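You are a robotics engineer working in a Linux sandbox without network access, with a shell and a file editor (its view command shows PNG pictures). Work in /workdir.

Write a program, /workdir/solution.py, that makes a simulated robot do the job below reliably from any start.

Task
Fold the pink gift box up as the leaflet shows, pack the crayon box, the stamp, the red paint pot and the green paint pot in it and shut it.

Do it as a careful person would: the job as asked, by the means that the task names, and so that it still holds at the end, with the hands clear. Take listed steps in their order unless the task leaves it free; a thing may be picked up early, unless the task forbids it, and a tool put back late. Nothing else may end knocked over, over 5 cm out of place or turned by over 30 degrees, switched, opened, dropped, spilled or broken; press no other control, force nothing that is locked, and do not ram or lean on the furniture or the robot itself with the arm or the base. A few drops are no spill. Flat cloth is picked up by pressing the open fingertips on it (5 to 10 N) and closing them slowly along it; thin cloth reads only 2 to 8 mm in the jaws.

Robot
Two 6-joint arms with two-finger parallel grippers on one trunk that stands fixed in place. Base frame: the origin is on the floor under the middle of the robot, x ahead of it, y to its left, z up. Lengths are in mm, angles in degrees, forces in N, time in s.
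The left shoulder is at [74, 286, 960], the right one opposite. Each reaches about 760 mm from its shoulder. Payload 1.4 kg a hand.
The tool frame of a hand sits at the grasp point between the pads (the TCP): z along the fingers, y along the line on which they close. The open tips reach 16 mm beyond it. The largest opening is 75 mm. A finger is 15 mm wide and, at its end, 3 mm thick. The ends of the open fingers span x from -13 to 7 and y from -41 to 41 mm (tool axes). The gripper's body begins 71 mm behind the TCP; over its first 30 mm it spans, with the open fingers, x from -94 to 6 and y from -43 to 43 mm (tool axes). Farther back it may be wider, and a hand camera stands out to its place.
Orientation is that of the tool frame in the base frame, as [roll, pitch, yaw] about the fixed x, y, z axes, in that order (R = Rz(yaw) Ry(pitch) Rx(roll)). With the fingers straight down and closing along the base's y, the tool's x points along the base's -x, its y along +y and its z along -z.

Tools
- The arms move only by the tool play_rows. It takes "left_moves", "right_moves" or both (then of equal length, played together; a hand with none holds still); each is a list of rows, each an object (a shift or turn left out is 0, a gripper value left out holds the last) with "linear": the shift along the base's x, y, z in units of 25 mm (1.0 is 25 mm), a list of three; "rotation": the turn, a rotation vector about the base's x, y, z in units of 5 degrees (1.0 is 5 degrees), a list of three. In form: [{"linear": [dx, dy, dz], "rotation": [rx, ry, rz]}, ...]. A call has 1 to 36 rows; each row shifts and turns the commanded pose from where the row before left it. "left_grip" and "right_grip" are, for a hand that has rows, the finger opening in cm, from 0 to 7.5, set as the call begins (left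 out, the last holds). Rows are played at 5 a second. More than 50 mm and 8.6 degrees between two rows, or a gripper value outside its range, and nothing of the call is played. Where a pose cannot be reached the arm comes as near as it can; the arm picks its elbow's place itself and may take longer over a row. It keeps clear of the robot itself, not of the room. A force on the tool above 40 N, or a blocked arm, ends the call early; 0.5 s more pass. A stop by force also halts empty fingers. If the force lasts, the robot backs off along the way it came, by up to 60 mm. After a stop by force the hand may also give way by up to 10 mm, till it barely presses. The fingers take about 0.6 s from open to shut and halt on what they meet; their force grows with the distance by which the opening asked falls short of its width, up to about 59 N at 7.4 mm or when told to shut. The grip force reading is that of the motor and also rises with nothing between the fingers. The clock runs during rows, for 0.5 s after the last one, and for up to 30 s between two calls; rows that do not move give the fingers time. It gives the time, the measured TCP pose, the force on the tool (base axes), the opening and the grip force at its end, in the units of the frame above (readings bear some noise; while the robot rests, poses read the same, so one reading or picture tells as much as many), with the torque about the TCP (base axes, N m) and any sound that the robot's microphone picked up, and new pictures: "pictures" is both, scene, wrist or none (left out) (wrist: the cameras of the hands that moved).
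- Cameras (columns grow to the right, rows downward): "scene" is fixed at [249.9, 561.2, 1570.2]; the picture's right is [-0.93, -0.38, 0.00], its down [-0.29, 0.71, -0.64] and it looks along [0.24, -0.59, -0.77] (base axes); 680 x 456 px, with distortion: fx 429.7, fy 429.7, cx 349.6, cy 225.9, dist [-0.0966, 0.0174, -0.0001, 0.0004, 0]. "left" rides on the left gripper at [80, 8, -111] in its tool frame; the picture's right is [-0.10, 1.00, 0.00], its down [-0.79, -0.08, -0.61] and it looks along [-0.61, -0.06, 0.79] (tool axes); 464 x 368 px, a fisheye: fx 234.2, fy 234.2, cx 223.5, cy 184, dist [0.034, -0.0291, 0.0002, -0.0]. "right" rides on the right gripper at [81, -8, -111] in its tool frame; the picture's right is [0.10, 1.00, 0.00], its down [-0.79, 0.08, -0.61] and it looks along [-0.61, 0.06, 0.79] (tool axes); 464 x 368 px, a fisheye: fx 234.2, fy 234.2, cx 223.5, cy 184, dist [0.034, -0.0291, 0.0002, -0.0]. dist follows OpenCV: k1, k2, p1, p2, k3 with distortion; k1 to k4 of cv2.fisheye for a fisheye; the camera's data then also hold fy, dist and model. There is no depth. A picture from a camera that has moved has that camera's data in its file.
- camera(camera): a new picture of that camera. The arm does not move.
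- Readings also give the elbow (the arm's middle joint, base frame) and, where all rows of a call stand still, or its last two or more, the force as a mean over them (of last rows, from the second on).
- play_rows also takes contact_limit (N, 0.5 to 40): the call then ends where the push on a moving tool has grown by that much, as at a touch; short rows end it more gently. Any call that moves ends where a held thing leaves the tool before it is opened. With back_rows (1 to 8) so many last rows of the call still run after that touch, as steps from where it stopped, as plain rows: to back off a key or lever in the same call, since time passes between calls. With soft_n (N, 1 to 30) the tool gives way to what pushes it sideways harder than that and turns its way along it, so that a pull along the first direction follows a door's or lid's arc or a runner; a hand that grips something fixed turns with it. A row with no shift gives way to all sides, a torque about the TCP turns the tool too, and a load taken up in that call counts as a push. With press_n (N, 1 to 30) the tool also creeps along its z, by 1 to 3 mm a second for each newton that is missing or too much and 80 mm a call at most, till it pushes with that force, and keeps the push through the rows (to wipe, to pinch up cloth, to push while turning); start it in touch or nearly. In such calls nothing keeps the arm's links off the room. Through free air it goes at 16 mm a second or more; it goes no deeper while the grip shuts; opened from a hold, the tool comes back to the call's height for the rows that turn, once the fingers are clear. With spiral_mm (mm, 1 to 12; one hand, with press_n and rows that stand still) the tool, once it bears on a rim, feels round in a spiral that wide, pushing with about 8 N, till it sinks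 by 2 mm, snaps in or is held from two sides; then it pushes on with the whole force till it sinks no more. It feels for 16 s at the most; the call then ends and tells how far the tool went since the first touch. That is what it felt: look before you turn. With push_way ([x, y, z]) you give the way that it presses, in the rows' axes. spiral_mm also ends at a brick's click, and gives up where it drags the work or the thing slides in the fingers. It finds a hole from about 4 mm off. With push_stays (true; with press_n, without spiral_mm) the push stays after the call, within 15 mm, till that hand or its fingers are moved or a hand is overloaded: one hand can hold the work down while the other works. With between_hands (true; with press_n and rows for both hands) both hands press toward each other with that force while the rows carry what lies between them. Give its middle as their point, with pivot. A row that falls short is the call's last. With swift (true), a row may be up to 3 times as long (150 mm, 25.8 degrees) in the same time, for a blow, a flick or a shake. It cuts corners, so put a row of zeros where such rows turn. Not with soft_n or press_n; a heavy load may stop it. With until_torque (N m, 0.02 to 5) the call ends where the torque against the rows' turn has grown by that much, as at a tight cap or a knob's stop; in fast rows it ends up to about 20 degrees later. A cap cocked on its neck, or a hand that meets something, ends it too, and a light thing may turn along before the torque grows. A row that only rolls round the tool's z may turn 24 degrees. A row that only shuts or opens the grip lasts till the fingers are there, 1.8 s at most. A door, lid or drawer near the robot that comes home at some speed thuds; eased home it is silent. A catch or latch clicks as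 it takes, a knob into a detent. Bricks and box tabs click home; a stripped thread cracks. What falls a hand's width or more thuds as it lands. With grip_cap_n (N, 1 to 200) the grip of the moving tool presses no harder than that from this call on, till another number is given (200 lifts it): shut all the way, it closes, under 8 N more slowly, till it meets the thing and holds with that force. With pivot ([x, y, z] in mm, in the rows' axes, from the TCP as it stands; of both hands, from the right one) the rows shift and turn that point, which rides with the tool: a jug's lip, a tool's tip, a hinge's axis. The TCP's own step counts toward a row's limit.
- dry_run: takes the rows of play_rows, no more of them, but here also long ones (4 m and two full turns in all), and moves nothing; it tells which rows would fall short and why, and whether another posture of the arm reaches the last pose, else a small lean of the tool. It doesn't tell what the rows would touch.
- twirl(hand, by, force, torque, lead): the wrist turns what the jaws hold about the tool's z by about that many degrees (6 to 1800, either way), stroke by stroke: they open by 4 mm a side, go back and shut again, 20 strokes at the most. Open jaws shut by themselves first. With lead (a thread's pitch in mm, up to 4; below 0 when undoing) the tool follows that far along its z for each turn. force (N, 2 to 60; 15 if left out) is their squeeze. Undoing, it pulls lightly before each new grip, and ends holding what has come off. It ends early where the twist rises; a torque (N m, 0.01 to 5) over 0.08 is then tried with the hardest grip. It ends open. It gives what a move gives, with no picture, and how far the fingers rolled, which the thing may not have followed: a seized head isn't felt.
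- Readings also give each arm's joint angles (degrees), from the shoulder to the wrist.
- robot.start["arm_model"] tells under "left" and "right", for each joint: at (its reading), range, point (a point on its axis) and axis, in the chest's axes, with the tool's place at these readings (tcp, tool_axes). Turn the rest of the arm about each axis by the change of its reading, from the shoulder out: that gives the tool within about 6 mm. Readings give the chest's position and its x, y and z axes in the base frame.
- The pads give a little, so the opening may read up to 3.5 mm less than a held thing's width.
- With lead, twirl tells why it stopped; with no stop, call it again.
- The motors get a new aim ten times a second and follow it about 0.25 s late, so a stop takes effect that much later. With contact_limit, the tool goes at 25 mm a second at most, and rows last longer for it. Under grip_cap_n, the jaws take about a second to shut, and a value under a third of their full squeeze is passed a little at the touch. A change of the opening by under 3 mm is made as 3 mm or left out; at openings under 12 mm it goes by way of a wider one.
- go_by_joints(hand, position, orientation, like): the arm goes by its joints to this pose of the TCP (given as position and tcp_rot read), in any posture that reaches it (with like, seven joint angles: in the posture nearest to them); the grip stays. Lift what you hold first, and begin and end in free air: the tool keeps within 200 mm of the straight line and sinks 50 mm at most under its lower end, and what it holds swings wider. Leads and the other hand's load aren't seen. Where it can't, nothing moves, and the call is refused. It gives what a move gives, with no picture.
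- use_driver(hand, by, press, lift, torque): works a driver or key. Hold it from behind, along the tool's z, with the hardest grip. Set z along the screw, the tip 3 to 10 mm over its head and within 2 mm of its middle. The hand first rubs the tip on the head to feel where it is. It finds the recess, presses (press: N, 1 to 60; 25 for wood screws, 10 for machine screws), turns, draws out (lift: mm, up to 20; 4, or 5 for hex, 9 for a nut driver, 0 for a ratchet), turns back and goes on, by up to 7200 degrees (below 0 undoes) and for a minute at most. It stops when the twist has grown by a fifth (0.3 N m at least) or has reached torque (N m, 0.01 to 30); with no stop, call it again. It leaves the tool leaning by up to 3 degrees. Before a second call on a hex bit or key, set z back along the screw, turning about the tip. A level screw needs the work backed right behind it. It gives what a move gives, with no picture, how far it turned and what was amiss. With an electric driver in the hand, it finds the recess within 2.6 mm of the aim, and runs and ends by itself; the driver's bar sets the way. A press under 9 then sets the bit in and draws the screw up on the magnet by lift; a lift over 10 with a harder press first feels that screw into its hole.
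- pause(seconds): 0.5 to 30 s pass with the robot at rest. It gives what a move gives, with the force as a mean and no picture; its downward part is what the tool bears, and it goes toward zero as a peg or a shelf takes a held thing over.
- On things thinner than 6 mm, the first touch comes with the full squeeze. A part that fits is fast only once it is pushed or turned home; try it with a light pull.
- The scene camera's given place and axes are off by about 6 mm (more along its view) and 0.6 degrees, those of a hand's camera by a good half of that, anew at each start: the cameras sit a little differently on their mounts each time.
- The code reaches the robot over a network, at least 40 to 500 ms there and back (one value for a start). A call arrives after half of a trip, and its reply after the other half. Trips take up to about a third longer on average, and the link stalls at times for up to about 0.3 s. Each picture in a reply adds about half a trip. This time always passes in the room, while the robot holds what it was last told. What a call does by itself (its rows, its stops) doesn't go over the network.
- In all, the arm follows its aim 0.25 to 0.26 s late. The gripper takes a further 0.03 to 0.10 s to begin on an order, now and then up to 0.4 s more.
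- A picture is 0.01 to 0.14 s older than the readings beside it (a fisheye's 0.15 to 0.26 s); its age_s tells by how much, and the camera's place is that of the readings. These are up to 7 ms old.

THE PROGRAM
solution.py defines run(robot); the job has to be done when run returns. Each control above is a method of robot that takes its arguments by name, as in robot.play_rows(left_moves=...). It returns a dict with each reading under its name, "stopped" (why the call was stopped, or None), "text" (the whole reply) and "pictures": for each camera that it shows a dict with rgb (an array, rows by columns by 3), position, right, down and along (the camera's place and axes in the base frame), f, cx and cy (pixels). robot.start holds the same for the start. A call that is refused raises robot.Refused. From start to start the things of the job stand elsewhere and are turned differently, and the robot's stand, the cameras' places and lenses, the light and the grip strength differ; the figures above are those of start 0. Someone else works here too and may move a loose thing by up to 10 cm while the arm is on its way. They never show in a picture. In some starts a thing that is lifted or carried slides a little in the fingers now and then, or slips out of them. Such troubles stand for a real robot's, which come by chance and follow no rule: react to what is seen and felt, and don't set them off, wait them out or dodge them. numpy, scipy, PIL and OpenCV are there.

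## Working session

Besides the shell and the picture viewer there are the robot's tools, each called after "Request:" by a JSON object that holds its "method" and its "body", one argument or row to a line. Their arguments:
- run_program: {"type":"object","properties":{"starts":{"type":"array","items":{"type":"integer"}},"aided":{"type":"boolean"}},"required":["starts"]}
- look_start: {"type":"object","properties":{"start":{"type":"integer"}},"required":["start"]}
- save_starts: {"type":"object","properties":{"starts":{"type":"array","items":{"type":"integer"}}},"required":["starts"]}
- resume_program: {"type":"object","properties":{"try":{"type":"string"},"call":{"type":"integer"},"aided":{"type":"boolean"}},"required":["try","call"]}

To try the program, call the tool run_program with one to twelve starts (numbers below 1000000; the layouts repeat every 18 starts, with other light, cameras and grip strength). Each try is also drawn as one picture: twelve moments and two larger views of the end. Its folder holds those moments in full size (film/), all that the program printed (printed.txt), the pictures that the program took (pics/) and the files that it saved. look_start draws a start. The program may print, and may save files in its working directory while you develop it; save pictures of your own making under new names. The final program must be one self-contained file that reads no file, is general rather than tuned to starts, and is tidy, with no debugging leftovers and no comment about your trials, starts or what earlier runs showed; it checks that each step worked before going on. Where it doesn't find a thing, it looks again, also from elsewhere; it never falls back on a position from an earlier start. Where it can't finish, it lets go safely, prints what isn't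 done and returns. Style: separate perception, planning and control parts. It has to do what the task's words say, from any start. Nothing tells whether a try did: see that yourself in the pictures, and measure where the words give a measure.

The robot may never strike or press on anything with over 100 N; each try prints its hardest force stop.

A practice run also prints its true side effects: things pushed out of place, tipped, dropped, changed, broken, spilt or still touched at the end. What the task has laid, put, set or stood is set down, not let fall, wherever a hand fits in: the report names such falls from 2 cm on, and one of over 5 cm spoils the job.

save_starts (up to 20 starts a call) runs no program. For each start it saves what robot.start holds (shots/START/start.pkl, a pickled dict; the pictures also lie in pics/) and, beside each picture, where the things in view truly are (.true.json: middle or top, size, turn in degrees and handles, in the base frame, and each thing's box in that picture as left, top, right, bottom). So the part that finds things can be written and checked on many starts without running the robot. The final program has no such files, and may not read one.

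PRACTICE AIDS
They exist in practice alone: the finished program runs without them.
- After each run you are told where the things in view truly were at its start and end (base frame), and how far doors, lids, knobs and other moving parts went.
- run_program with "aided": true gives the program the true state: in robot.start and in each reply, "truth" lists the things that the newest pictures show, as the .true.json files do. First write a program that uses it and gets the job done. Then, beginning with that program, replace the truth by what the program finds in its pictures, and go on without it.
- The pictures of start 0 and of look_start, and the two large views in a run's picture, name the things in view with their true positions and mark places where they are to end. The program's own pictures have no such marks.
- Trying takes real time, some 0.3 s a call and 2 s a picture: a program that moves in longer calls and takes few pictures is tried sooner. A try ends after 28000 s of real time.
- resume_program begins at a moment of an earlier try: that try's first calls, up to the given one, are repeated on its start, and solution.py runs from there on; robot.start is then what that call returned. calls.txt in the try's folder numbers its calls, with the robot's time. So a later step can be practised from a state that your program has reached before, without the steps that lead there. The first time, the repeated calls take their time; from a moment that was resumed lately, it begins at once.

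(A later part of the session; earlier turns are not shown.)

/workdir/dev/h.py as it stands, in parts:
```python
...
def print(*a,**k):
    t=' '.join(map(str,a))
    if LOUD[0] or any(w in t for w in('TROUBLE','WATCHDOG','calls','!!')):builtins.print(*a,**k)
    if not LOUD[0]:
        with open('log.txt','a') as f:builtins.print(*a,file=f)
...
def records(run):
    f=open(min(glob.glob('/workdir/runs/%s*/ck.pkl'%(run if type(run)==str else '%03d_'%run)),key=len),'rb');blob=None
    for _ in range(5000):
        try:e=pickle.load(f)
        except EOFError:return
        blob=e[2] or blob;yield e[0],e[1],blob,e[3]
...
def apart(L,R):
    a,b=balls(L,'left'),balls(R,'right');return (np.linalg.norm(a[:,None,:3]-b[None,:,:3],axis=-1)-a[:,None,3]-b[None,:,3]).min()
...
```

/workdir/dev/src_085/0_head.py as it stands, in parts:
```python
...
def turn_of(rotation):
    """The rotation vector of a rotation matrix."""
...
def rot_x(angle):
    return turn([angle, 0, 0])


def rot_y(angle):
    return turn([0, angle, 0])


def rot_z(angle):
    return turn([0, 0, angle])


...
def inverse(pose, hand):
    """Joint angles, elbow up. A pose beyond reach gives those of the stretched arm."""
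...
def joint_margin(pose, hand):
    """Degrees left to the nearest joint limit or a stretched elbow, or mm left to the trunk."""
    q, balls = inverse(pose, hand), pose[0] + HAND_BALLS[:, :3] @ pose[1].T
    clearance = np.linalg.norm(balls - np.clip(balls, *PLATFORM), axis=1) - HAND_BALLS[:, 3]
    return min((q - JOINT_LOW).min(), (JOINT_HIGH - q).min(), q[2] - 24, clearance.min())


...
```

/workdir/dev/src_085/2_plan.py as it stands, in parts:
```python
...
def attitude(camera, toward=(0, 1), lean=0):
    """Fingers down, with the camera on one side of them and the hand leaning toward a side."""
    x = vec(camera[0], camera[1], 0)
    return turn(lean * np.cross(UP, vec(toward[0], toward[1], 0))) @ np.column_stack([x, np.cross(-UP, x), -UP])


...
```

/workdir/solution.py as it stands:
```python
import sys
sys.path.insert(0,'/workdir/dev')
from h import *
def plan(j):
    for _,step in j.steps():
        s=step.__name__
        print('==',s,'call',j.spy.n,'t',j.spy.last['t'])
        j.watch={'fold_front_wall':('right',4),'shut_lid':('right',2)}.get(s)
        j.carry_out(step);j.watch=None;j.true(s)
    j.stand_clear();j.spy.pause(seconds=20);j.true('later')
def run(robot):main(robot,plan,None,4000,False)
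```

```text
truly, at the end (base frame, mm): pink gift box middle [360.0, 50.0, 741.0], turned 0.0 degrees; crayon box middle [365.0, 83.0, 752.0], turned 180.0 degrees; pink gift box inside top [360.0, 51.0, 743.0], turned 0.0 degrees; stamp middle [365.0, 20.0, 753.0], turned -90.0 degrees; pink gift box wall top middle [360.0, -24.0, 787.0], turned to 90.5 degrees (shut 90.0, open 0.0); pink gift box back wall middle [361.0, 127.0, 764.0], turned to 87.4 degrees (shut 90.0, open 0.0); pink gift box front wall middle [360.0, -27.0, 764.0], turned to 89.4 degrees (shut 90.0, open 0.0); pink gift box inner wall middle [360.0, -20.0, 764.0], turned to 88.7 degrees (shut 90.0, open 0.0); pink gift box lid flap middle [360.0, -15.0, 762.0], turned to 84.3 degrees (shut 90.0, open 0.0); pink gift box left back ear middle [300.0, 124.0, 764.0], turned to 89.4 degrees (shut 90.0, open 0.0); pink gift box left front ear middle [302.0, -23.0, 764.0], turned to 89.6 degrees (shut 90.0, open 0.0); pink gift box right back ear middle [422.0, 123.0, 764.0], turned to 89.4 degrees (shut 90.0, open 0.0); pink gift box lid middle [360.0, 57.0, 783.0], turned to 95.3 degrees (shut 90.0, open 0.0); pink gift box right lid wing middle [442.0, 54.0, 766.0], turned to 90.1 degrees (shut 90.0, open 0.0); pink gift box right side middle [447.0, 49.0, 764.0], turned to 90.3 degrees (shut 90.0, open 0.0); pink gift box left lid wing middle [279.0, 55.0, 766.0], turned to 91.6 degrees (shut 90.0, open 0.0)
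truly, parts that move: pink gift box right lid wing turns from 90 (shut) to 0 (open) degrees: 0 at the start, 0 to 169.7 on the way, 90.1 at the end; pink gift box right back ear turns from 90 (shut) to 0 (open) degrees: 0 at the start, -12 to 165.7 on the way, 89.4 at the end; pink gift box lid turns from 90 (shut) to 0 (open) degrees: 0 at the start, -0.2 to 95.3 on the way, 95.3 at the end; pink gift box back wall turns from 90 (shut) to 0 (open) degrees: -0 at the start, -0.1 to 90.7 on the way, 87.4 at the end; pink gift box right side turns from 90 (shut) to 0 (open) degrees: 0 at the start, 0 to 139.7 on the way, 90.3 at the end; pink gift box lid flap turns from 90 (shut) to 0 (open) degrees: 0 at the start, 0 to 110.5 on the way, 84.3 at the end; pink gift box left lid wing turns from 90 (shut) to 0 (open) degrees: 0 at the start, 0 to 170.6 on the way, 91.6 at the end; pink gift box left back ear turns from 90 (shut) to 0 (open) degrees: 0 at the start, -13.9 to 166.6 on the way, 89.4 at the end
calls 585 t 809.5 real 2137 cpu 25

start 145: the program ran to its end; ended at 946 s after 569 calls; force stops 0; side effects: none; picture: runs/086_start145/film.png
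truly, at the start (base frame, mm): pink gift box middle [430.0, 256.0, 741.0], turned 161.0 degrees; crayon box middle [521.0, -176.0, 757.0], turned -81.0 degrees; pink gift box inside top [429.0, 254.0, 743.0], turned 161.0 degrees; stamp middle [357.0, -193.0, 758.0], turned -90.0 degrees; red paint pot middle [436.0, -147.0, 763.0], turned -104.0 degrees; green paint pot middle [443.0, -222.0, 763.0], turned -64.0 degrees; pink gift box right lid wing middle [273.0, 102.0, 741.0], turned to 0.0 degrees (shut 90.0, open 0.0); pink gift box right back ear middle [295.0, 197.0, 741.0], turned to 0.0 degrees (shut 90.0, open 0.0); pink gift box back wall middle [398.0, 162.0, 741.0], turned to -0.0 degrees (shut 90.0, open 0.0); pink gift box lid middle [368.0, 73.0, 741.0], turned to 0.0 degrees (shut 90.0, open 0.0); pink gift box right side middle [326.0, 291.0, 741.0], turned to 0.0 degrees (shut 90.0, open 0.0); pink gift box lid flap middle [339.0, -12.0, 741.0], turned to 0.0 degrees (shut 90.0, open 0.0); pink gift box left lid wing middle [461.0, 38.0, 741.0], turned to 0.0 degrees (shut 90.0, open 0.0); pink gift box left back ear middle [501.0, 128.0, 741.0], turned to 0.0 degrees (shut 90.0, open 0.0); pink gift box left side middle [533.0, 221.0, 741.0], turned to 0.0 degrees (shut 90.0, open 0.0); pink gift box right front ear middle [359.0, 387.0, 741.0], turned to -0.0 degrees (shut 90.0, open 0.0)
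truly, at the end (base frame, mm): pink gift box middle [360.0, 47.0, 741.0], turned 0.0 degrees; crayon box middle [359.0, 77.0, 752.0], turned 0.0 degrees; pink gift box inside top [360.0, 49.0, 743.0], turned 0.0 degrees; stamp middle [360.0, 18.0, 753.0], turned -89.0 degrees; pink gift box wall top middle [360.0, -27.0, 786.0], turned to 92.0 degrees (shut 90.0, open 0.0); pink gift box front wall middle [360.0, -30.0, 764.0], turned to 89.4 degrees (shut 90.0, open 0.0); pink gift box back wall middle [361.0, 125.0, 764.0], turned to 87.4 degrees (shut 90.0, open 0.0); pink gift box inner wall middle [360.0, -23.0, 764.0], turned to 87.2 degrees (shut 90.0, open 0.0); pink gift box lid flap middle [360.0, -18.0, 762.0], turned to 84.3 degrees (shut 90.0, open 0.0); pink gift box left front ear middle [302.0, -26.0, 764.0], turned to 89.6 degrees (shut 90.0, open 0.0); pink gift box right back ear middle [422.0, 120.0, 764.0], turned to 89.4 degrees (shut 90.0, open 0.0); pink gift box left back ear middle [300.0, 121.0, 764.0], turned to 89.4 degrees (shut 90.0, open 0.0); pink gift box lid middle [360.0, 54.0, 783.0], turned to 95.3 degrees (shut 90.0, open 0.0); pink gift box left lid wing middle [279.0, 53.0, 766.0], turned to 92.8 degrees (shut 90.0, open 0.0); pink gift box left side middle [274.0, 48.0, 764.0], turned to 90.2 degrees (shut 90.0, open 0.0); goods board middle [437.0, -185.0, 744.0], turned -84.0 degrees
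truly, parts that move: pink gift box right lid wing turns from 90 (shut) to 0 (open) degrees: 0 at the start, 0 to 168.5 on the way, 91.8 at the end; pink gift box right back ear turns from 90 (shut) to 0 (open) degrees: 0 at the start, -12.6 to 165.8 on the way, 89.4 at the end; pink gift box back wall turns from 90 (shut) to 0 (open) degrees: -0 at the start, -0.3 to 90.7 on the way, 87.4 at the end; pink gift box lid turns from 90 (shut) to 0 (open) degrees: 0 at the start, -0.4 to 95.3 on the way, 95.3 at the end; pink gift box right side turns from 90 (shut) to 0 (open) degrees: 0 at the start, 0 to 140.1 on the way, 89.8 at the end; pink gift box lid flap turns from 90 (shut) to 0 (open) degrees: 0 at the start, 0 to 109.3 on the way, 84.3 at the end; pink gift box left lid wing turns from 90 (shut) to 0 (open) degrees: 0 at the start, 0 to 171.2 on the way, 92.8 at the end; pink gift box left back ear turns from 90 (shut) to 0 (open) degrees: 0 at the start, -12.5 to 167.2 on the way, 89.4 at the end
calls 569 t 945.5 real 2473 cpu 24

start 146: the program ran to its end; ended at 928 s after 596 calls; force stops 0; side effects: none; picture: runs/086_start146/film.png
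truly, at the start (base frame, mm): pink gift box middle [439.0, 268.0, 741.0], turned -152.0 degrees; crayon box middle [516.0, -230.0, 757.0], turned -100.0 degrees; pink gift box inside top [439.0, 266.0, 743.0], turned -152.0 degrees; stamp middle [355.0, -194.0, 758.0], turned -109.0 degrees; red paint pot middle [444.0, -175.0, 763.0], turned -123.0 degrees; green paint pot middle [427.0, -249.0, 763.0], turned -83.0 degrees; goods board middle [433.0, -211.0, 744.0], turned -103.0 degrees; pink gift box right back ear middle [390.0, 129.0, 741.0], turned to 0.0 degrees (shut 90.0, open 0.0); pink gift box right side middle [343.0, 216.0, 741.0], turned to 0.0 degrees (shut 90.0, open 0.0); pink gift box right lid wing middle [444.0, 48.0, 741.0], turned to 0.0 degrees (shut 90.0, open 0.0); pink gift box right front ear middle [294.0, 306.0, 741.0], turned to -0.0 degrees (shut 90.0, open 0.0); pink gift box back wall middle [486.0, 180.0, 741.0], turned to -0.0 degrees (shut 90.0, open 0.0); pink gift box lid middle [530.0, 98.0, 741.0], turned to 0.0 degrees (shut 90.0, open 0.0); pink gift box front wall middle [392.0, 355.0, 741.0], turned to -0.0 degrees (shut 90.0, open 0.0); pink gift box lid flap middle [573.0, 19.0, 741.0], turned to 0.0 degrees (shut 90.0, open 0.0); pink gift box wall top middle [379.0, 378.0, 741.0], turned to -0.0 degrees (shut 90.0, open 0.0)
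truly, at the end (base frame, mm): pink gift box middle [347.0, 50.0, 741.0], turned 0.0 degrees; crayon box middle [351.0, 79.0, 752.0], turned 179.0 degrees; pink gift box inside top [347.0, 52.0, 743.0], turned 0.0 degrees; stamp middle [346.0, 23.0, 753.0], turned -90.0 degrees; green paint pot middle [395.0, 22.0, 758.0], turned -82.0 degrees; pink gift box wall top middle [347.0, -23.0, 786.0], turned to 93.1 degrees (shut 90.0, open 0.0); pink gift box back wall middle [348.0, 128.0, 764.0], turned to 87.4 degrees (shut 90.0, open 0.0); pink gift box front wall middle [347.0, -26.0, 764.0], turned to 89.4 degrees (shut 90.0, open 0.0); pink gift box inner wall middle [347.0, -19.0, 764.0], turned to 86.1 degrees (shut 90.0, open 0.0); pink gift box lid flap middle [347.0, -15.0, 762.0], turned to 84.2 degrees (shut 90.0, open 0.0); pink gift box left front ear middle [289.0, -23.0, 764.0], turned to 89.6 degrees (shut 90.0, open 0.0); pink gift box left back ear middle [287.0, 124.0, 764.0], turned to 89.4 degrees (shut 90.0, open 0.0); pink gift box right back ear middle [409.0, 123.0, 764.0], turned to 89.4 degrees (shut 90.0, open 0.0); pink gift box lid middle [347.0, 57.0, 783.0], turned to 95.3 degrees (shut 90.0, open 0.0); pink gift box left lid wing middle [266.0, 56.0, 766.0], turned to 91.7 degrees (shut 90.0, open 0.0); pink gift box left side middle [261.0, 51.0, 764.0], turned to 90.7 degrees (shut 90.0, open 0.0)
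truly, parts that move: pink gift box right back ear turns from 90 (shut) to 0 (open) degrees: 0 at the start, -16.4 to 167 on the way, 89.4 at the end; pink gift box right side turns from 90 (shut) to 0 (open) degrees: 0 at the start, 0 to 141.8 on the way, 89.9 at the end; pink gift box right lid wing turns from 90 (shut) to 0 (open) degrees: 0 at the start, 0 to 168.7 on the way, 92.4 at the end; pink gift box right front ear turns from 90 (shut) to 0 (open) degrees: -0 at the start, -16.4 to 155.9 on the way, 89.6 at the end; pink gift box back wall turns from 90 (shut) to 0 (open) degrees: -0 at the start, -0.1 to 90.7 on the way, 87.4 at the end; pink gift box lid turns from 90 (shut) to 0 (open) degrees: 0 at the start, -0.3 to 95.3 on the way, 95.3 at the end; pink gift box front wall turns from 90 (shut) to 0 (open) degrees: -0 at the start, -0.8 to 90.9 on the way, 89.4 at the end; pink gift box lid flap turns from 90 (shut) to 0 (open) degrees: 0 at the start, 0 to 106.8 on the way, 84.2 at the end
calls 596 t 927.0 real 2544 cpu 25

start 147: the program ran to its end; ended at 885 s after 565 calls; force stops 0; side effects: none; picture: runs/086_start147/film.png
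truly, at the start (base frame, mm): pink gift box middle [393.0, 248.0, 741.0], turned -153.0 degrees; crayon box middle [533.0, -165.0, 757.0], turned -59.0 degrees; pink gift box inside top [394.0, 247.0, 743.0], turned -153.0 degrees; stamp middle [386.0, -241.0, 758.0], turned -68.0 degrees; red paint pot middle [442.0, -169.0, 763.0], turned -82.0 degrees; green paint pot middle [478.0, -236.0, 763.0], turned -42.0 degrees; pink gift box right back ear middle [341.0, 111.0, 741.0], turned to 0.0 degrees (shut 90.0, open 0.0); pink gift box right side middle [296.0, 198.0, 741.0], turned to 0.0 degrees (shut 90.0, open 0.0); pink gift box back wall middle [439.0, 160.0, 741.0], turned to -0.0 degrees (shut 90.0, open 0.0); pink gift box right lid wing middle [395.0, 28.0, 741.0], turned to 0.0 degrees (shut 90.0, open 0.0); pink gift box lid middle [481.0, 76.0, 741.0], turned to 0.0 degrees (shut 90.0, open 0.0); pink gift box right front ear middle [250.0, 289.0, 741.0], turned to -0.0 degrees (shut 90.0, open 0.0); pink gift box front wall middle [348.0, 336.0, 741.0], turned to -0.0 degrees (shut 90.0, open 0.0); pink gift box left back ear middle [535.0, 210.0, 741.0], turned to 0.0 degrees (shut 90.0, open 0.0); pink gift box left side middle [490.0, 298.0, 741.0], turned to 0.0 degrees (shut 90.0, open 0.0); pink gift box wall top middle [336.0, 359.0, 741.0], turned to -0.0 degrees (shut 90.0, open 0.0)
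truly, at the end (base frame, mm): pink gift box middle [363.0, 50.0, 741.0], turned 0.0 degrees; crayon box middle [362.0, 79.0, 752.0], turned -1.0 degrees; pink gift box inside top [363.0, 51.0, 743.0], turned 0.0 degrees; stamp middle [361.0, 20.0, 753.0], turned -90.0 degrees; pink gift box wall top middle [362.0, -24.0, 786.0], turned to 94.1 degrees (shut 90.0, open 0.0); pink gift box back wall middle [363.0, 127.0, 764.0], turned to 87.4 degrees (shut 90.0, open 0.0); pink gift box front wall middle [362.0, -27.0, 764.0], turned to 89.4 degrees (shut 90.0, open 0.0); pink gift box inner wall middle [362.0, -20.0, 764.0], turned to 85.0 degrees (shut 90.0, open 0.0); pink gift box lid flap middle [362.0, -16.0, 762.0], turned to 84.3 degrees (shut 90.0, open 0.0); pink gift box right back ear middle [424.0, 123.0, 764.0], turned to 89.4 degrees (shut 90.0, open 0.0); pink gift box left back ear middle [302.0, 123.0, 764.0], turned to 89.4 degrees (shut 90.0, open 0.0); pink gift box left front ear middle [304.0, -23.0, 764.0], turned to 89.6 degrees (shut 90.0, open 0.0); pink gift box lid middle [363.0, 57.0, 783.0], turned to 95.2 degrees (shut 90.0, open 0.0); pink gift box left lid wing middle [281.0, 55.0, 766.0], turned to 92.8 degrees (shut 90.0, open 0.0); pink gift box left side middle [276.0, 50.0, 764.0], turned to 90.4 degrees (shut 90.0, open 0.0); pink gift box right lid wing middle [444.0, 54.0, 766.0], turned to 92.4 degrees (shut 90.0, open 0.0)
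truly, parts that move: pink gift box right back ear turns from 90 (shut) to 0 (open) degrees: 0 at the start, -11.8 to 166.2 on the way, 89.4 at the end; pink gift box right side turns from 90 (shut) to 0 (open) degrees: 0 at the start, 0 to 139.8 on the way, 89.7 at the end; pink gift box back wall turns from 90 (shut) to 0 (open) degrees: -0 at the start, -0.1 to 90.7 on the way, 87.4 at the end; pink gift box right lid wing turns from 90 (shut) to 0 (open) degrees: 0 at the start, 0 to 168.5 on the way, 92.4 at the end; pink gift box lid turns from 90 (shut) to 0 (open) degrees: 0 at the start, -0.3 to 95.3 on the way, 95.2 at the end; pink gift box right front ear turns from 90 (shut) to 0 (open) degrees: -0 at the start, -11.8 to 157.5 on the way, 89.6 at the end; pink gift box front wall turns from 90 (shut) to 0 (open) degrees: -0 at the start, -0 to 90.9 on the way, 89.4 at the end; pink gift box left back ear turns from 90 (shut) to 0 (open) degrees: 0 at the start, -13.3 to 169.1 on the way, 89.4 at the end
calls 565 t 884.1 real 2445 cpu 24

start 157: the program ran to its end; ended at 884 s after 595 calls; force stops 0; side effects: none; picture: runs/086_start157/film.png
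truly, at the start (base frame, mm): pink gift box middle [461.0, 213.0, 741.0], turned 175.0 degrees; crayon box middle [602.0, -194.0, 757.0], turned -79.0 degrees; pink gift box inside top [461.0, 211.0, 743.0], turned 175.0 degrees; stamp middle [439.0, -218.0, 758.0], turned -88.0 degrees; red paint pot middle [516.0, -168.0, 763.0], turned -102.0 degrees; green paint pot middle [527.0, -244.0, 763.0], turned -62.0 degrees; pink gift box right back ear middle [344.0, 124.0, 741.0], turned to 0.0 degrees (shut 90.0, open 0.0); pink gift box right lid wing middle [345.0, 26.0, 741.0], turned to 0.0 degrees (shut 90.0, open 0.0); pink gift box right side middle [352.0, 223.0, 741.0], turned to 0.0 degrees (shut 90.0, open 0.0); pink gift box lid flap middle [437.0, -69.0, 741.0], turned to 0.0 degrees (shut 90.0, open 0.0); pink gift box back wall middle [453.0, 114.0, 741.0], turned to -0.0 degrees (shut 90.0, open 0.0); pink gift box lid middle [444.0, 21.0, 741.0], turned to 0.0 degrees (shut 90.0, open 0.0); goods board middle [518.0, -207.0, 744.0], turned -82.0 degrees; pink gift box right front ear middle [361.0, 324.0, 741.0], turned to -0.0 degrees (shut 90.0, open 0.0); pink gift box left lid wing middle [543.0, 9.0, 741.0], turned to 0.0 degrees (shut 90.0, open 0.0); pink gift box front wall middle [470.0, 312.0, 741.0], turned to -0.0 degrees (shut 90.0, open 0.0)
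truly, at the end (base frame, mm): pink gift box middle [369.0, 48.0, 741.0], turned 0.0 degrees; crayon box middle [368.0, 78.0, 752.0], turned 0.0 degrees; pink gift box inside top [369.0, 50.0, 743.0], turned 0.0 degrees; stamp middle [371.0, 20.0, 753.0], turned -90.0 degrees; pink gift box wall top middle [369.0, -25.0, 786.0], turned to 91.1 degrees (shut 90.0, open 0.0); pink gift box back wall middle [369.0, 126.0, 764.0], turned to 87.4 degrees (shut 90.0, open 0.0); pink gift box front wall middle [369.0, -29.0, 764.0], turned to 89.4 degrees (shut 90.0, open 0.0); pink gift box inner wall middle [369.0, -22.0, 764.0], turned to 88.0 degrees (shut 90.0, open 0.0); pink gift box lid flap middle [369.0, -17.0, 762.0], turned to 84.3 degrees (shut 90.0, open 0.0); pink gift box left front ear middle [311.0, -25.0, 764.0], turned to 89.6 degrees (shut 90.0, open 0.0); pink gift box right back ear middle [430.0, 122.0, 764.0], turned to 89.4 degrees (shut 90.0, open 0.0); pink gift box left back ear middle [308.0, 122.0, 764.0], turned to 89.4 degrees (shut 90.0, open 0.0); pink gift box lid middle [369.0, 55.0, 783.0], turned to 95.3 degrees (shut 90.0, open 0.0); pink gift box left side middle [282.0, 48.0, 764.0], turned to 90.4 degrees (shut 90.0, open 0.0); pink gift box left lid wing middle [287.0, 53.0, 766.0], turned to 91.4 degrees (shut 90.0, open 0.0); pink gift box right lid wing middle [450.0, 53.0, 766.0], turned to 91.3 degrees (shut 90.0, open 0.0)
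truly, parts that move: pink gift box right back ear turns from 90 (shut) to 0 (open) degrees: 0 at the start, -10.1 to 166.3 on the way, 89.4 at the end; pink gift box right lid wing turns from 90 (shut) to 0 (open) degrees: 0 at the start, 0 to 168.1 on the way, 91.3 at the end; pink gift box right side turns from 90 (shut) to 0 (open) degrees: 0 at the start, 0 to 138.8 on the way, 89.7 at the end; pink gift box lid flap turns from 90 (shut) to 0 (open) degrees: 0 at the start, 0 to 112.8 on the way, 84.3 at the end; pink gift box back wall turns from 90 (shut) to 0 (open) degrees: -0 at the start, -0.4 to 90.7 on the way, 87.4 at the end; pink gift box lid turns from 90 (shut) to 0 (open) degrees: 0 at the start, -0.3 to 95.3 on the way, 95.3 at the end; pink gift box right front ear turns from 90 (shut) to 0 (open) degrees: -0 at the start, -10.1 to 156.4 on the way, 89.6 at the end; pink gift box left lid wing turns from 90 (shut) to 0 (open) degrees: 0 at the start, 0 to 168.7 on the way, 91.4 at the end
calls 595 t 883.4 real 2341 cpu 25
```

```bash
cd /workdir; cp dev/solution_085.py solution.py; awk '/== fold_front_ears/{p=1} p' runs/086_start142/log.txt | grep -v '^   v' | cut -c1-170 | head -90
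```

```text
== fold_front_ears call 254 t 421.8
 see41 t432 r ok 0.95 [-3.4 -2.9 -0.6] 
 see42 t438 r ok 0.97 [-3.7 -4.1 -0.8] 
 see43 t443 r ok 0.99 [-3.5 -4.1 -0.6] 
 see44 t448 r ok 0.91 [-3.9 -4.7 -0.5] 
 see45 t456 l ok 0.97 [-4.6 -5.6 -0.5] 
 see46 t469 l ok 0.98 [-4.5 -5.8 -0.5] top 8/1 inner 1/7 
 see47 t473 l ok 0.93 [-4.5 -3.2 -0.5] 
 see48 t482 r ok 0.90 [-3.9 -4.1 -0.7] top 9/1 inner 1/7 
 see49 t498 r ok 0.93 [-4.5 -3.  -0.9] top 8/1 inner 1/7 fe- 86/83 
 see50 t502 r ok 0.81 [-1.9 -2.3 -1.8] top 8/1 inner 0/7 
 see51 t517 r ok 0.77 [-3.2 -3.6 -1. ] top 8/1 inner 0/7 fe+ 4/4 
 see52 t521 r ok 0.76 [-3.  -2.1 -1.3] top 7/1 inner 0/7 
 see53 t535 r ok 0.91 [-3.3 -3.3 -1.2] top 7/1 inner 0/7 fe+ 84/83 
 see54 t542 r ok 0.95 [-3.1 -3.9 -1.2] top 7/1 inner 0/7 
 see55 t554 r ok 0.92 [-2.9 -3.8 -1.2] front 33/32 top 11/4 inner 0/9 
 TRUE56 fold_front_ears [ 361.  138. -180.] z 741.0 front=32 top=4 inner=9 s+=82 fe-=83 fe+=83
== fold_front_wall call 334 t 554.5
 see57 t563 l ok 0.78 [-4.1 -4.4 -1. ] top 11/4 inner 0/9 
   f r [-2. 64. 70.] lag [ 2.  8. -3.] F [-6.2 -1.9] gap 46 gf 0
   f r [-2. 62. 67.] lag [ 2.  2. -3.] F [-4.8 -4.7] gap 46 gf 0
   f r [-1. 61. 64.] lag [ 1. -2. -4.] F [-3.5 -7.1] gap 46 gf 1
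   f r [-1. 54. 57.] lag [1. 3. 1.] F [-3.8 -9.4] gap 46 gf 1
 TRUE58  [ 361.  138. -180.] z 741.0 front=91 top=43 inner=22 s-=81 s+=92 fe-=96 fe+=90
   f r [-1. 53. 47.] lag [ 1. -1.  2.] F [  0.6 -10.4] gap 38 gf 2
   f r [ 0. 53. 44.] lag [-0. -3. -4.] F [ 0.7 -9.6] gap 37 gf 1
   f r [-1. 52. 42.] lag [ 1. -2. -6.] F [ -0.4 -10.4] gap 34 gf 0
   f r [ 2. 49. 27.] lag [-2.  0.  9.] F [ -1.6 -12.4] gap 35 gf 1
 TRUE59  [ 361.  138. -180.] z 741.0 top=98 inner=37 s-=90 fe-=92
   f r [ 3. 47. 20.] lag [-3.  5.  3.] F [-0.4 -6.6] gap 29 gf 1
   >> 356 right hand out of reach, approached as far as the arm can: row 1 (row 1: the arm can't take that pose from this posture; short by 0.0 mm and 5.0 degrees)
 TRUE60 before park [ 361.  138. -180.] z 742.0 front=60 top=65 inner=32 s-=84 s+=84 fe-=84 fe+=84
 see61 t602 r ok 0.89 [-6.3 -2.3 -1.1] front 55/59 top 55/64 inner 46/32 
 TRUE62 before park [ 361.  138. -180.] z 742.0 front=59
 see63 t611 l ok 0.49 [-6.  -0.5 -1.2] front 55/45 inner 46/25 
   f r [ 1. 54. 41.] lag [-1. -4. -1.] F [-1.  -9.9] gap 38 gf 12
   f r [ 1. 54. 40.] lag [-1. -4. -4.] F [ -2. -10.] gap 38 gf 14
   f r [ 1. 52. 39.] lag [-1. -3. -7.] F [ -3.3 -10.7] gap 36 gf 14
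 TRUE64  [ 360.  133. -180.] z 741.0 front=76 top=43 inner=77 s-=92 s+=90 fe-=106 fe+=89
   f r [ 1. 52. 39.] lag [-1. -2. -7.] F [ -4.6 -13.1] gap 36 gf 14
   f r [ 1. 51. 38.] lag [-1. -2. -6.] F [ -5.7 -15.2] gap 36 gf 13
   f r [ 1. 51. 37.] lag [-1. -1. -5.] F [ -6.8 -17.1] gap 36 gf 12
   f r [ 1. 50. 37.] lag [-1.  0. -9.] F [ -6.8 -16.4] gap 34 gf 16
 TRUE65  [ 360.  134. -180.] z 741.0 front=81 top=34 inner=86
   f r [ 1. 50. 36.] lag [-1.  1. -9.] F [ -6.4 -16.6] gap 34 gf 14
   f r [ 1. 49. 36.] lag [-1.  1. -8.] F [ -6.1 -16.7] gap 34 gf 14
   f r [ 1. 49. 36.] lag [-1.  1. -8.] F [ -5.9 -16.9] gap 33 gf 14
   f r [ 0. 49. 35.] lag [-0.  1. -8.] F [ -5.6 -17. ] gap 33 gf 13
 TRUE66  [ 360.  134. -180.] z 741.0 front=83
   f r [ 0. 49. 35.] lag [-0.  1. -7.] F [ -5.4 -17.1] gap 33 gf 14
   f r [ 1. 48. 35.] lag [-1.  2. -7.] F [ -5.2 -17.2] gap 33 gf 13
   f r [-0. 50. 36.] lag [  0.   2. -22.] F [ 0. -3.] gap 28 gf 18
   f r [-0. 50. 34.] lag [  0.   2. -23.] F [-1.4 -8.4] gap 27 gf 16
 TRUE67  [ 360.  134. -180.] z 741.0 front=91 top=19 inner=104 fe+=90
   f r [ 0. 49. 32.] lag [ -0.   3. -21.] F [ -2.8 -14. ] gap 27 gf 16
   f r [ 0. 49. 31.] lag [ -0.   3. -20.] F [ -3.3 -16.6] gap 27 gf 15
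   f r [-1. 54. 15.] lag [ 1. -2. -1.] F [ 0. -3.] gap 25 gf 1
   f r [ 0. 53. 10.] lag [-0. -1.  1.] F [-0.4 -3.5] gap 25 gf 0
 TRUE68  [ 360.  134. -180.] z 741.0 front=88 top=61 inner=98 s-=89 fe-=89
   f r [ 1. 53.  6.] lag [-1. -1.  5.] F [-0.5 -3.2] gap 25 gf 0
   f r [ 1. 54.  6.] lag [-1. -2.  5.] F [-0.2 -1.9] gap 25 gf 0
   wall_seat r tip [ 3.1 74.7  5. ] lean [ 0.  -0.4] F [-3.5 -3.   0.1] gap 8.2 gf 50.0 t660
 TRUE69 wall_seat [ 360.  134. -180.] z 741.0 front=90 top=66 inner=114
   f r [-0. 65.  4.] lag [ 0. -2. 10.] F [ 0. -3.] gap 14 gf 1
   f r [ 0. 64.  5.] lag [-0. -1.  6.] F [ 0.4 -0.4] gap 14 gf 1
 TRUE70  [ 360.  134. -180.] z 741.0 inner=107
   f r [-1. 65.  5.] lag [ 1. -2.  6.] F [0.7 1.2] gap 14 gf 1
   f r [ 0. 65.  8.] lag [-0. -2.  3.] F [0.8 2.6] gap 14 gf 1
   wall_seat r tip [ 3.4 75.4  8.7] lean [-0.6 -0.9] F [ 1.8  2.9 -0.4] gap 8.2 gf 49.9 t679
 TRUE71 wall_seat [ 360.  134. -180.] z 741.0 top=69 inner=111
   f r [ 0. 65.  8.] lag [-0. -2.  6.] F [ 0. -3.] gap 14 gf 1
   f r [ 0. 65.  8.] lag [-0. -2.  3.] F [ 0.2 -1.4] gap 14 gf 2
 TRUE72  [ 360.  134. -180.] z 741.0 top=67 inner=106
   f r [ 0. 64.  8.] lag [-0. -1.  3.] F [ 0.2 -0.7] gap 14 gf 1
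   f r [ 1. 64.  8.] lag [-1. -1.  3.] F [0.3 0. ] gap 14 gf 1
   wall_seat r tip [ 3.5 74.4  8.2] lean [-0.4 -0.7] F [0.7 1.1 0.1] gap 8.2 gf 50.4 t697
 TRUE73 wall_seat [ 360.  134. -180.] z 741.0 top=70 inner=110
   wall_release r tip [ 1.3 75.3  7.4] lean [-0.1 -0.1] F [-2.  -2.8  1. ] gap 8.9 gf 16.4 t706
 TRUE74 wall_release [ 360.  134. -180.] z 741.0 top=71 inner=109
  squeezed True
 TRUE75 before park [ 360.  134. -180.] z 742.0 front=52 top=42 inner=71 s-=84 s+=84 fe-=83 fe+=83
 see76 t719 r ok 0.71 [-4.9  0.  -1.3] front 45/52 top 56/42 inner 57/71 
 TRUE77 before park [ 360.  134. -180.] z 742.0 
 see78 t728 l ok 0.78 [-4.7 -4.7 -1.4] front 44/52 top 54/42 inner 53/71 
   f r [ 1. 54. 41.] lag [-1. -4. -1.] F [-1.  -9.9] gap 36 gf 0
   f r [ 0. 54. 41.] lag [-0. -5. -4.] F [-1.9 -9.9] gap 36 gf 0
 TRUE79  [ 360.  134. -180.] z 741.0 front=73 top=48 inner=74 s-=92 s+=91 fe-=101 fe+=89
   f r [ 1. 52. 40.] lag [-1. -2. -8.] F [ -3.2 -10.8] gap 33 gf 2
   f r [ 1. 51. 38.] lag [-1. -1. -6.] F [ -4.5 -13.2] gap 33 gf 1
   f r [ 1. 47. 36.] lag [-1.  2. -4.] F [ -5.5 -15.2] gap 33 gf 0
```

```bash
cd /workdir; awk '/== pack_goods/{p=1} /== shut_lid/{p=0} p' runs/086_start141/log.txt | cut -c1-190
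```

```text
== pack_goods call 441 t 632.6
 spot77 t637 crayo [ 632.5 -270.     8. ] 99  err [12.5 19. ] 1 true [620.0, -289.0, 757.0] tilt 0
 spot78 t642 crayo [ 638.5 -289.5    8. ] 99  err [18.5 -0.5] 1 true [620.0, -289.0, 757.0] tilt 0
  carry yellow tool z [ 14.8   0.3 -55.3] margin 21 cmd 18
 see79 t660 r ok 0.70 [18.3  5.8  1.3] be+ 91/95 
 spot80 t661 crayo [361.6  81.8   2.6] 0 [ -1.5 -27. ] err [16.6  6.8] 2 true [345.0, 75.0, 752.0] tilt 0
 spot81 t666 stamp [ 471. -302.    8.] 87  err [16.  3.] -2 true [455.0, -305.0, 758.0] tilt 0
  carry wood tool z [ 14.8  -0.8 -55.3] margin 54 cmd 49
 see82 t681 r ok 0.69 [15.5  5.5  1. ] 
 spot83 t683 stamp [358.9  26.    2.6] 3 [-1.5 28.5] err [13.9  6. ] 2 true [345.0, 20.0, 753.0] tilt 0
 spot84 t688 red p [ 550.5 -257.     8. ] 0  err [16.5  2. ] 0 true [534.0, -259.0, 763.0] tilt 0
  carry red tool z [ 12.8   7.4 -55.3] margin 37 cmd 32
   >> 482 stopped in row 6 (right hand): the held thing left the tool; the commanded pose is now the measured one
 spot85 t702 red p TOPPLED [ 520.5 -162.     8. ] 0  err [13.5  4. ] 0 true [507.0, -166.0, 759.0] tilt 87
 spot86 t706 red p TOPPLED [ 520.5 -163.     8. ] 0  err [13.5  3. ] 0 true [507.0, -166.0, 759.0] tilt 87
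  carry deep red tool z [ 14.8  -0.  -55.3] margin 42 cmd 37
 see87 t722 r ok 0.73 [14.4  5.9  0.9] 
 spot88 t723 red p TOPPLED [326.4  25.5   2.6] 0 [30.  29.5] err [25.4  6.5] 0 true [301.0, 19.0, 761.0] tilt 87
 spot89 t727 red p None  true [301.0, 19.0, 761.0] tilt 87
 spot90 t731 red p TOPPLED [316.5  37.5   2.6] 0 [39.9 17.5] err [15.5 18.5] 0 true [301.0, 19.0, 761.0] tilt 87
 spot91 t735 green [ 558.  -332.5    8. ] 0  err [16.   2.5] 0 true [542.0, -335.0, 763.0] tilt 0
  carry green tool z [ 14.8  -0.  -55.3] margin 38 cmd 32
 see92 t751 r ok 0.77 [15.8  4.8  0.9] 
 spot93 t753 green [403.7  25.2   2.6] 0 [-46.   28.5] err [14.7  5.2] 0 true [389.0, 20.0, 758.0] tilt 0
 TRUE94 pack_goods [ 342.   49. -181.] z 741.0 be-=95
```

```bash
cd /workdir; grep -H '>>' runs/086_start*/log.txt runs/081_start*/log.txt | grep -v 'heard' | sed 's/runs.//; s/.log.txt//; s/approached as far as the arm can//; s/; the commanded pose.*//' | cut -c1-200; python3 - <<'E'
import sys
sys.path.insert(0,'dev')
from h import *
R=list(records('086_start142'))
for i in range(350,358):
    k,a,b,L=R[i]
    print(i,'cmd q',inverse(a['command']['right'],'right'),'read',np.array(L['right_joint angles']),'apart %.0f %.0f'%(apart(a['command']['left'],a['command']['right']),joint_margin(a['command']['right'],'right')))
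print(R[356][3]['text'][:900])
E
```

```text
086_start141:   >> 352 stopped in row 1 (right hand): the held thing left the tool
086_start141:   >> 482 stopped in row 6 (right hand): the held thing left the tool
086_start142:   >> 356 right hand out of reach, : row 1 (row 1: the arm can't take that pose from this posture; short by 0.0 mm and 5.0 degrees)
086_start143:   >> 362 stopped in row 1 (right hand): the held thing left the tool
086_start143:   >> 372 stopped in row 1 (right hand): the held thing left the tool
086_start143:   >> 373 stopped in row 1 (right hand): the held thing left the tool
086_start145:   >> 351 stopped in row 2 (right hand): the held thing left the tool
086_start146:   >> 366 stopped in row 1 (right hand): the held thing left the tool
086_start146:   >> 465 stopped in row 2 (right hand): the held thing left the tool
081_start103:   >> 413 stopped in row 1 (right hand): the held thing left the tool
081_start103:   >> 555 stopped in row 2 (right hand): the held thing left the tool
081_start109:   >> 373 stopped in row 2 (right hand): the held thing left the tool
081_start109:   >> 374 stopped in row 1 (right hand): the held thing left the tool
081_start109:   >> 498 stopped in row 3 (right hand): the held thing left the tool
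081_start112:   >> 348 stopped in row 1 (right hand): the held thing left the tool
081_start112:   >> 350 stopped in row 4 (right hand): the held thing left the tool
081_start112:   >> 352 stopped in row 3 (right hand): the held thing left the tool
081_start112:   >> 354 stopped in row 3 (right hand): the held thing left the tool
081_start112:   >> 356 stopped in row 3 (right hand): the held thing left the tool
081_start112:   >> 391 stopped in row 1 (right hand): the held thing left the tool
081_start112:   >> 408 stopped in row 2 (right hand): the force on the tool passed its limit at 40 N (the readings are from after the stop)
081_start116:   >> 374 stopped in row 1 (right hand): the held thing left the tool
081_start116:   >> 656 the right forearm leant on something, up to 6 N
081_start116:   >> 657 the right forearm leant on something, up to 6 N
081_start117:   >> 347 stopped in row 1 (right hand): the held thing left the tool
081_start117:   >> 348 stopped in row 1 (right hand): the held thing left the tool
081_start122:   >> 548 stopped in row 1 (right hand): the held thing left the tool
081_start126:   >> 350 stopped in row 1 (right hand): the held thing left the tool
081_start126:   >> 359 stopped in row 2 (right hand): the held thing left the tool
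350 cmd q [44.6 52.  81.9 41.9 83.1 45. ] read [44.4 47.8  0.  80.1 38.7 79.5 45.8] apart 68 46
351 cmd q [45.5 54.  78.7 43.4 84.2 45.7] read [45.1 49.6  0.  76.8 41.7 80.9 46.1] apart 60 45
352 cmd q [45.8 54.5 78.8 42.5 84.3 45.9] read [45.7 51.6  0.  76.5 40.5 81.4 46.5] apart 58 46
353 cmd q [45.8 54.5 78.8 42.5 84.3 45.9] read [45.7 51.6  0.  76.5 40.5 81.4 46.5] apart 58 46
354 cmd q [47.3 58.5 68.3 50.2 87.  47.5] read [47.4 56.6  0.  67.2 48.7 84.8 48. ] apart 46 38
355 cmd q [47.9 61.6 62.2 56.4 90.2 48.1] read [48.2 59.6  0.  61.4 54.6 88.1 48.5] apart 46 32
356 cmd q [48.2 59.3 61.3 54.2 87.6 48.5] read [48.2 59.4  0.  61.2 54.2 87.6 48.6] apart 46 34
357 cmd q [48.2 59.2 61.1 54.5 87.6 48.5] read [47.5 55.7  0.  71.2 45.6 87.1 48.2] apart 47 33
t: 588.7
left_position: [298.2, 187.7, 755.7]
left_tcp_rot: [-173.7, 22.8, 89.7]
left_ft_force: [-1.6, 0.2, 29.0]
left_mean force: [-0.72, -0.32, 28.63]
left_torque: [-0.11, -1.09, -0.05]
left_finger_gap: 61.7
left_gripper_force: 1.4
left_joint angles: [19.2, 22.7, 0.0, 135.1, 20.9, 66.5, -72.2]
left_elbow: [175.1, 260.2, 1204.1]
right_position: [350.8, 85.3, 781.1]
right_tcp_rot: [174.5, 1.6, 179.7]
right_ft_force: [-0.3, 0.8, 1.3]
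right_mean force: [-0.72, -0.31, 1.17]
right_torque: [-0.09, -0.01, -0.03]
right_finger_gap: 25.7
right_gripper_force: 0.8
right_joint angles: [48.2, 59.4, 0.0, 61.2, 54.2, 87.6, 48.6]
right_elbow: [225.1, -116.2, 1094.2]
right hand out of reach, approached as far as the arm can: row 1 (row 1: the arm can't take that pose from this posture; short by 0.0 mm and 5.0 degrees)
right joints allow a turn about the tool's z of: [70.0, -40.0]
chest position: [-0.3, -
```

```bash
cd /workdir; python3 - <<'E'
import sys
sys.path.insert(0,'dev')
from h import *
R=list(records('086_start142'))
for i in range(353,368):
    k,a,b,L=R[i]
    r=L['right_tcp_rot'];Rr=rot_z(r[2])@rot_y(r[1])@rot_x(r[0]);c=a['command']['right']
    print(i,'t',L['t'],'cmd',c[0],turn_of(c[1]@attitude((-1,0)).T),'read',np.array(L['right_position']),turn_of(Rr@attitude((-1,0)).T),'gap',L['right_finger_gap'],'F',np.array(L['right_ft_force']),a['adrift'])
E
sed -n 353,368p runs/086_start142/calls.txt | tr '\n' ';'; grep -rh "out of reach" runs/0[67]*/{log,printed}.txt 2>/dev/null | sed 's/.*(row/(row/' | sort | uniq -c | sort -rn | head -12
```

```text
353 t 582.8 cmd [333.4  49.4 750.9] [7.  1.1 0.1] read [350.3  78.2 785.2] [14.1 -1.8  0.1] gap 34.6 F [ 0.7 -0.1  7. ] set()
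354 t 585.1 cmd [341.2  65.9 759.4] [ 4.2  0.2 -0. ] read [349.1  85.1 780. ] [ 9.  -1.2 -0.2] gap 28.7 F [-1.6 -2.1  5. ] set()
355 t 586.6 cmd [344.1  61.8 759.2] [-0.3 -0.  -0.2] read [350.   81.9 778.4] [ 4.6 -1.5 -0.2] gap 21.1 F [-0.9 -1.3  5.5] set()
356 t 588.7 cmd [350.8  85.3 781.1] [ 5.5 -1.6 -0.2] read [350.8  85.3 781.1] [ 5.5 -1.6 -0.2] gap 25.7 F [-0.3  0.8  1.3] {'right'}
357 t 590.2 cmd [350.8  85.3 783.1] [ 5.5 -1.6 -0.2] read [348.7  76.  769.3] [ 7.5 -2.9 -0.5] gap 49.8 F [2.  3.7 1.7] {'right'}
358 t 591.7 cmd [350.2  84.  850.9] [ 5.5 -1.6 -0.2] read [339.9  65.1 824.6] [ 5.2 -0.8 -0.7] gap 49.5 F [ 6.1  7.1 -2.1] {'right'}
359 t 593.3 cmd [350.2  84.  850.9] [ 5.5 -1.6 -0.2] read [339.9  64.7 824.1] [ 5.1 -0.8 -0.7] gap 49.5 F [ 0.3  0.8 -0.5] {'right'}
360 t 595.7 cmd [350.2  84.  850.9] [ 5.5 -1.6 -0.2] read [339.7  64.5 824.4] [ 5.1 -0.8 -0.7] gap 49.5 F [ 0.8  2.5 -1.1] {'right'}
361 t 595.7 cmd [350.2  84.  850.9] [ 5.5 -1.6 -0.2] read [339.7  64.5 824.4] [ 5.1 -0.8 -0.7] gap 49.5 F [ 0.8  2.5 -1.1] {'right'}
362 t 599.7 cmd [350.2  84.  850.9] [ 5.5 -1.6 -0.2] read [340.   63.9 825. ] [ 5.1 -0.7 -0.5] gap 49.5 F [1.  0.7 0.2] {'right'}
363 t 600.8 cmd [340.   63.9 825. ] [ 5.1 -0.7 -0.5] read [339.2  64.9 825. ] [ 5.2 -0.6 -0.5] gap 49.5 F [ 0.6  1.9 -0.8] set()
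364 t 602.2 cmd [340.   63.9 825. ] [ 5.1 -0.7 -0.5] read [339.4  64.6 825. ] [ 5.2 -0.6 -0.5] gap 49.5 F [-0.3 -0.6 -0.3] set()
365 t 602.2 cmd [340.   63.9 825. ] [ 5.1 -0.7 -0.5] read [339.4  64.6 825. ] [ 5.2 -0.6 -0.5] gap 49.5 F [-0.3 -0.6 -0.3] set()
366 t 602.2 cmd [340.   63.9 825. ] [ 5.1 -0.7 -0.5] read [339.4  64.6 825. ] [ 5.2 -0.6 -0.5] gap 49.5 F [-0.3 -0.6 -0.3] set()
367 t 606.0 cmd [ 313.7 -184.5  905.8] [ 2.3 -2.7 -0.4] read [ 315.2 -184.   904.5] [ 2.4 -2.7 -0.6] gap 74.6 F [3.9 2.6 1.1] set()
353 583.2 s camera;354 585.1 s play_rows;355 586.6 s play_rows;356 588.7 s play_rows;357 590.2 s play_rows;358 591.7 s play_rows;359 593.3 s play_rows;360 595.7 s play_rows;361 596.0 s camera;362 599.7 s play_rows;363 600.8 s go_by_joints;364 602.2 s pause;365 602.6 s camera;366 603.5 s camera;367 606.0 s play_rows;368 609.4 s play_rows;     10 TROUBLE the left hand was halted (out of reach)
      1 TROUBLE the right hand was halted (out of reach)
      1 (row 6: the arm would meet the other arm; short by 31.0 mm and 0.0 degrees)
      1 (row 5: the arm would meet the robot's body; short by 4.0 mm and 0.0 degrees)
      1 (row 5: the arm would meet the other arm; short by 3.0 mm and 0.0 degrees)
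      1 (row 4: the arm would meet the other arm; short by 13.0 mm and 1.0 degrees)
      1 (row 3: the arm would meet the other arm; short by 34.0 mm and 1.0 degrees)
      1 (row 2: the arm would meet the other arm; short by 12.0 mm and 0.0 degrees)
      1 (row 1: the arm would meet the robot's body; short by 9.0 mm and 2.0 degrees)
      1 (row 1: the arm would meet the robot's body; short by 16.0 mm and 2.0 degrees)
      1 (row 1: the arm would meet the robot's body; short by 13.0 mm and 0.0 degrees)
      1 (row 1: the arm would meet the other arm; short by 6.0 mm and 0.0 degrees)
```

```bash
cd /workdir; cat runs/084_start117/solution.py; cut -c1-150 runs/084_start117/printed.txt | head -24
```

```text
import sys
sys.path.insert(0,'/workdir/dev')
from h import *
import h
def plan(j):
    A=j.arms;j.watch=None
    A.attempt('right',wall_release(),gap=30)
    print('stands',j.wall_stands(True));j.park('right');j.true('sprung')
    A.let_go('left');j.hold('left',brace(30));j.estimate.panel_moved('side+',89)
    tool=attitude((1,0),(0,1),28)
    def backing(y,z,push=None,gap=62):return Station(vec(0,y,z),tool,pad(tool,vec(0,1),gap)-[3,0,0],push and vec(0,-push,0))
    A.play('right',[Stroke([backing(130,90),backing(122,35)],62,35)])
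    j.trace('right',[Stroke([backing(y,35,p)],pace=12) for y,p in((100,2),(88,4),(78,6),(77,9))],'right')
    j.trace('right',[Stroke([backing(77,40,6,40)],40,10),Stroke([backing(77,40,6,26)],26,10)],'right')
    j.watch=('right',1)
    A.follow('right',wall_roll(100));j.watch=None
    print(j.squeeze_wall())
    if j.wall_stands(True):print('locked',j.lock_wall())
    j.true('end')
def run(robot):main(robot,plan,'081_start117',700,True)
restored 0.1
   wall_release r tip [ 6.3 74.7  4. ] lean [-0.5 -0.7] F [8.8 7.8 0.4] gap 8.3 gf 50.5 t512
 TRUE0 wall_release [ 377.  130. -181.] z 742.0 
 see1 t525 r ok 0.76 [-14.4   9.4  -0.3] front 47/52 top 55/52 inner 54/60 s+ 88/83 
stands False
 TRUE2 sprung [ 381.  121. -181.] z 742.0 flap=59 s-=83 s+=83
 see3 t533 l ok 0.85 [-14.    4.7  -0.2] front 46/52 inner 51/60 s+ 88/83 
   s0 r tip [ 1.9 69.7 56.3] lean [ 0.3 29.3] F [-5.  -1.3  0. ] gap 61.7 gf 0.1 t543
 TRUE4  [ 380.  121. -181.] z 741.0 front=61 top=51 inner=58 s+=85 fe-=84 fe+=85
   s1 r tip [ 2.8 49.6 62.8] lean [-0.1 30.9] F [3.6 5.8 2.2] gap 61.7 gf 0.0 t544
 TRUE5  [ 380.  121. -181.] z 741.0 front=88 top=48 inner=56 fe-=92 fe+=90
   s2 r tip [ 2.5 46.  62.9] lean [-0.5 30.7] F [ 5.6 11.1  3.2] gap 62.1 gf 2.3 t546
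 TRUE6  [ 380.  121. -181.] z 741.0 front=91 fe-=96 fe+=98
   s3 r tip [ 2.5 44.3 63.4] lean [-0.4 30.4] F [ 8.  16.   2.1] gap 62.2 gf 3.2 t547
 TRUE7  [ 380.  122. -181.] z 741.0 
   s0 r tip [ 1.  51.7 58. ] lean [ 0.2 29.6] F [-4.1  1.6  2.2] gap 40.5 gf 1.7 t549
 TRUE8  [ 380.  124. -180.] z 741.0 
   s1 r tip [ 0.5 57.4 54.8] lean [ 0.1 29.9] F [-3.   2.6  2.2] gap 26.7 gf 1.6 t550
 TRUE9  [ 381.  125. -180.] z 741.0 
   f r [-3. 51. 50.] lag [  3.  -1. -10.] F [-1.  -9.9] gap 36 gf 0
 TRUE10  [ 381.  125. -180.] z 741.0 front=70 inner=60 fe-=86 fe+=87
   f r [-3. 51. 49.] lag [ 3. -1. -9.] F [ -2.4 -12.7] gap 36 gf 0
 TRUE11  [ 381.  125. -180.] z 741.0 top=49
   f r [-3. 51. 49.] lag [ 3. -1. -9.] F [ -3.7 -15.3] gap 36 gf 0
```

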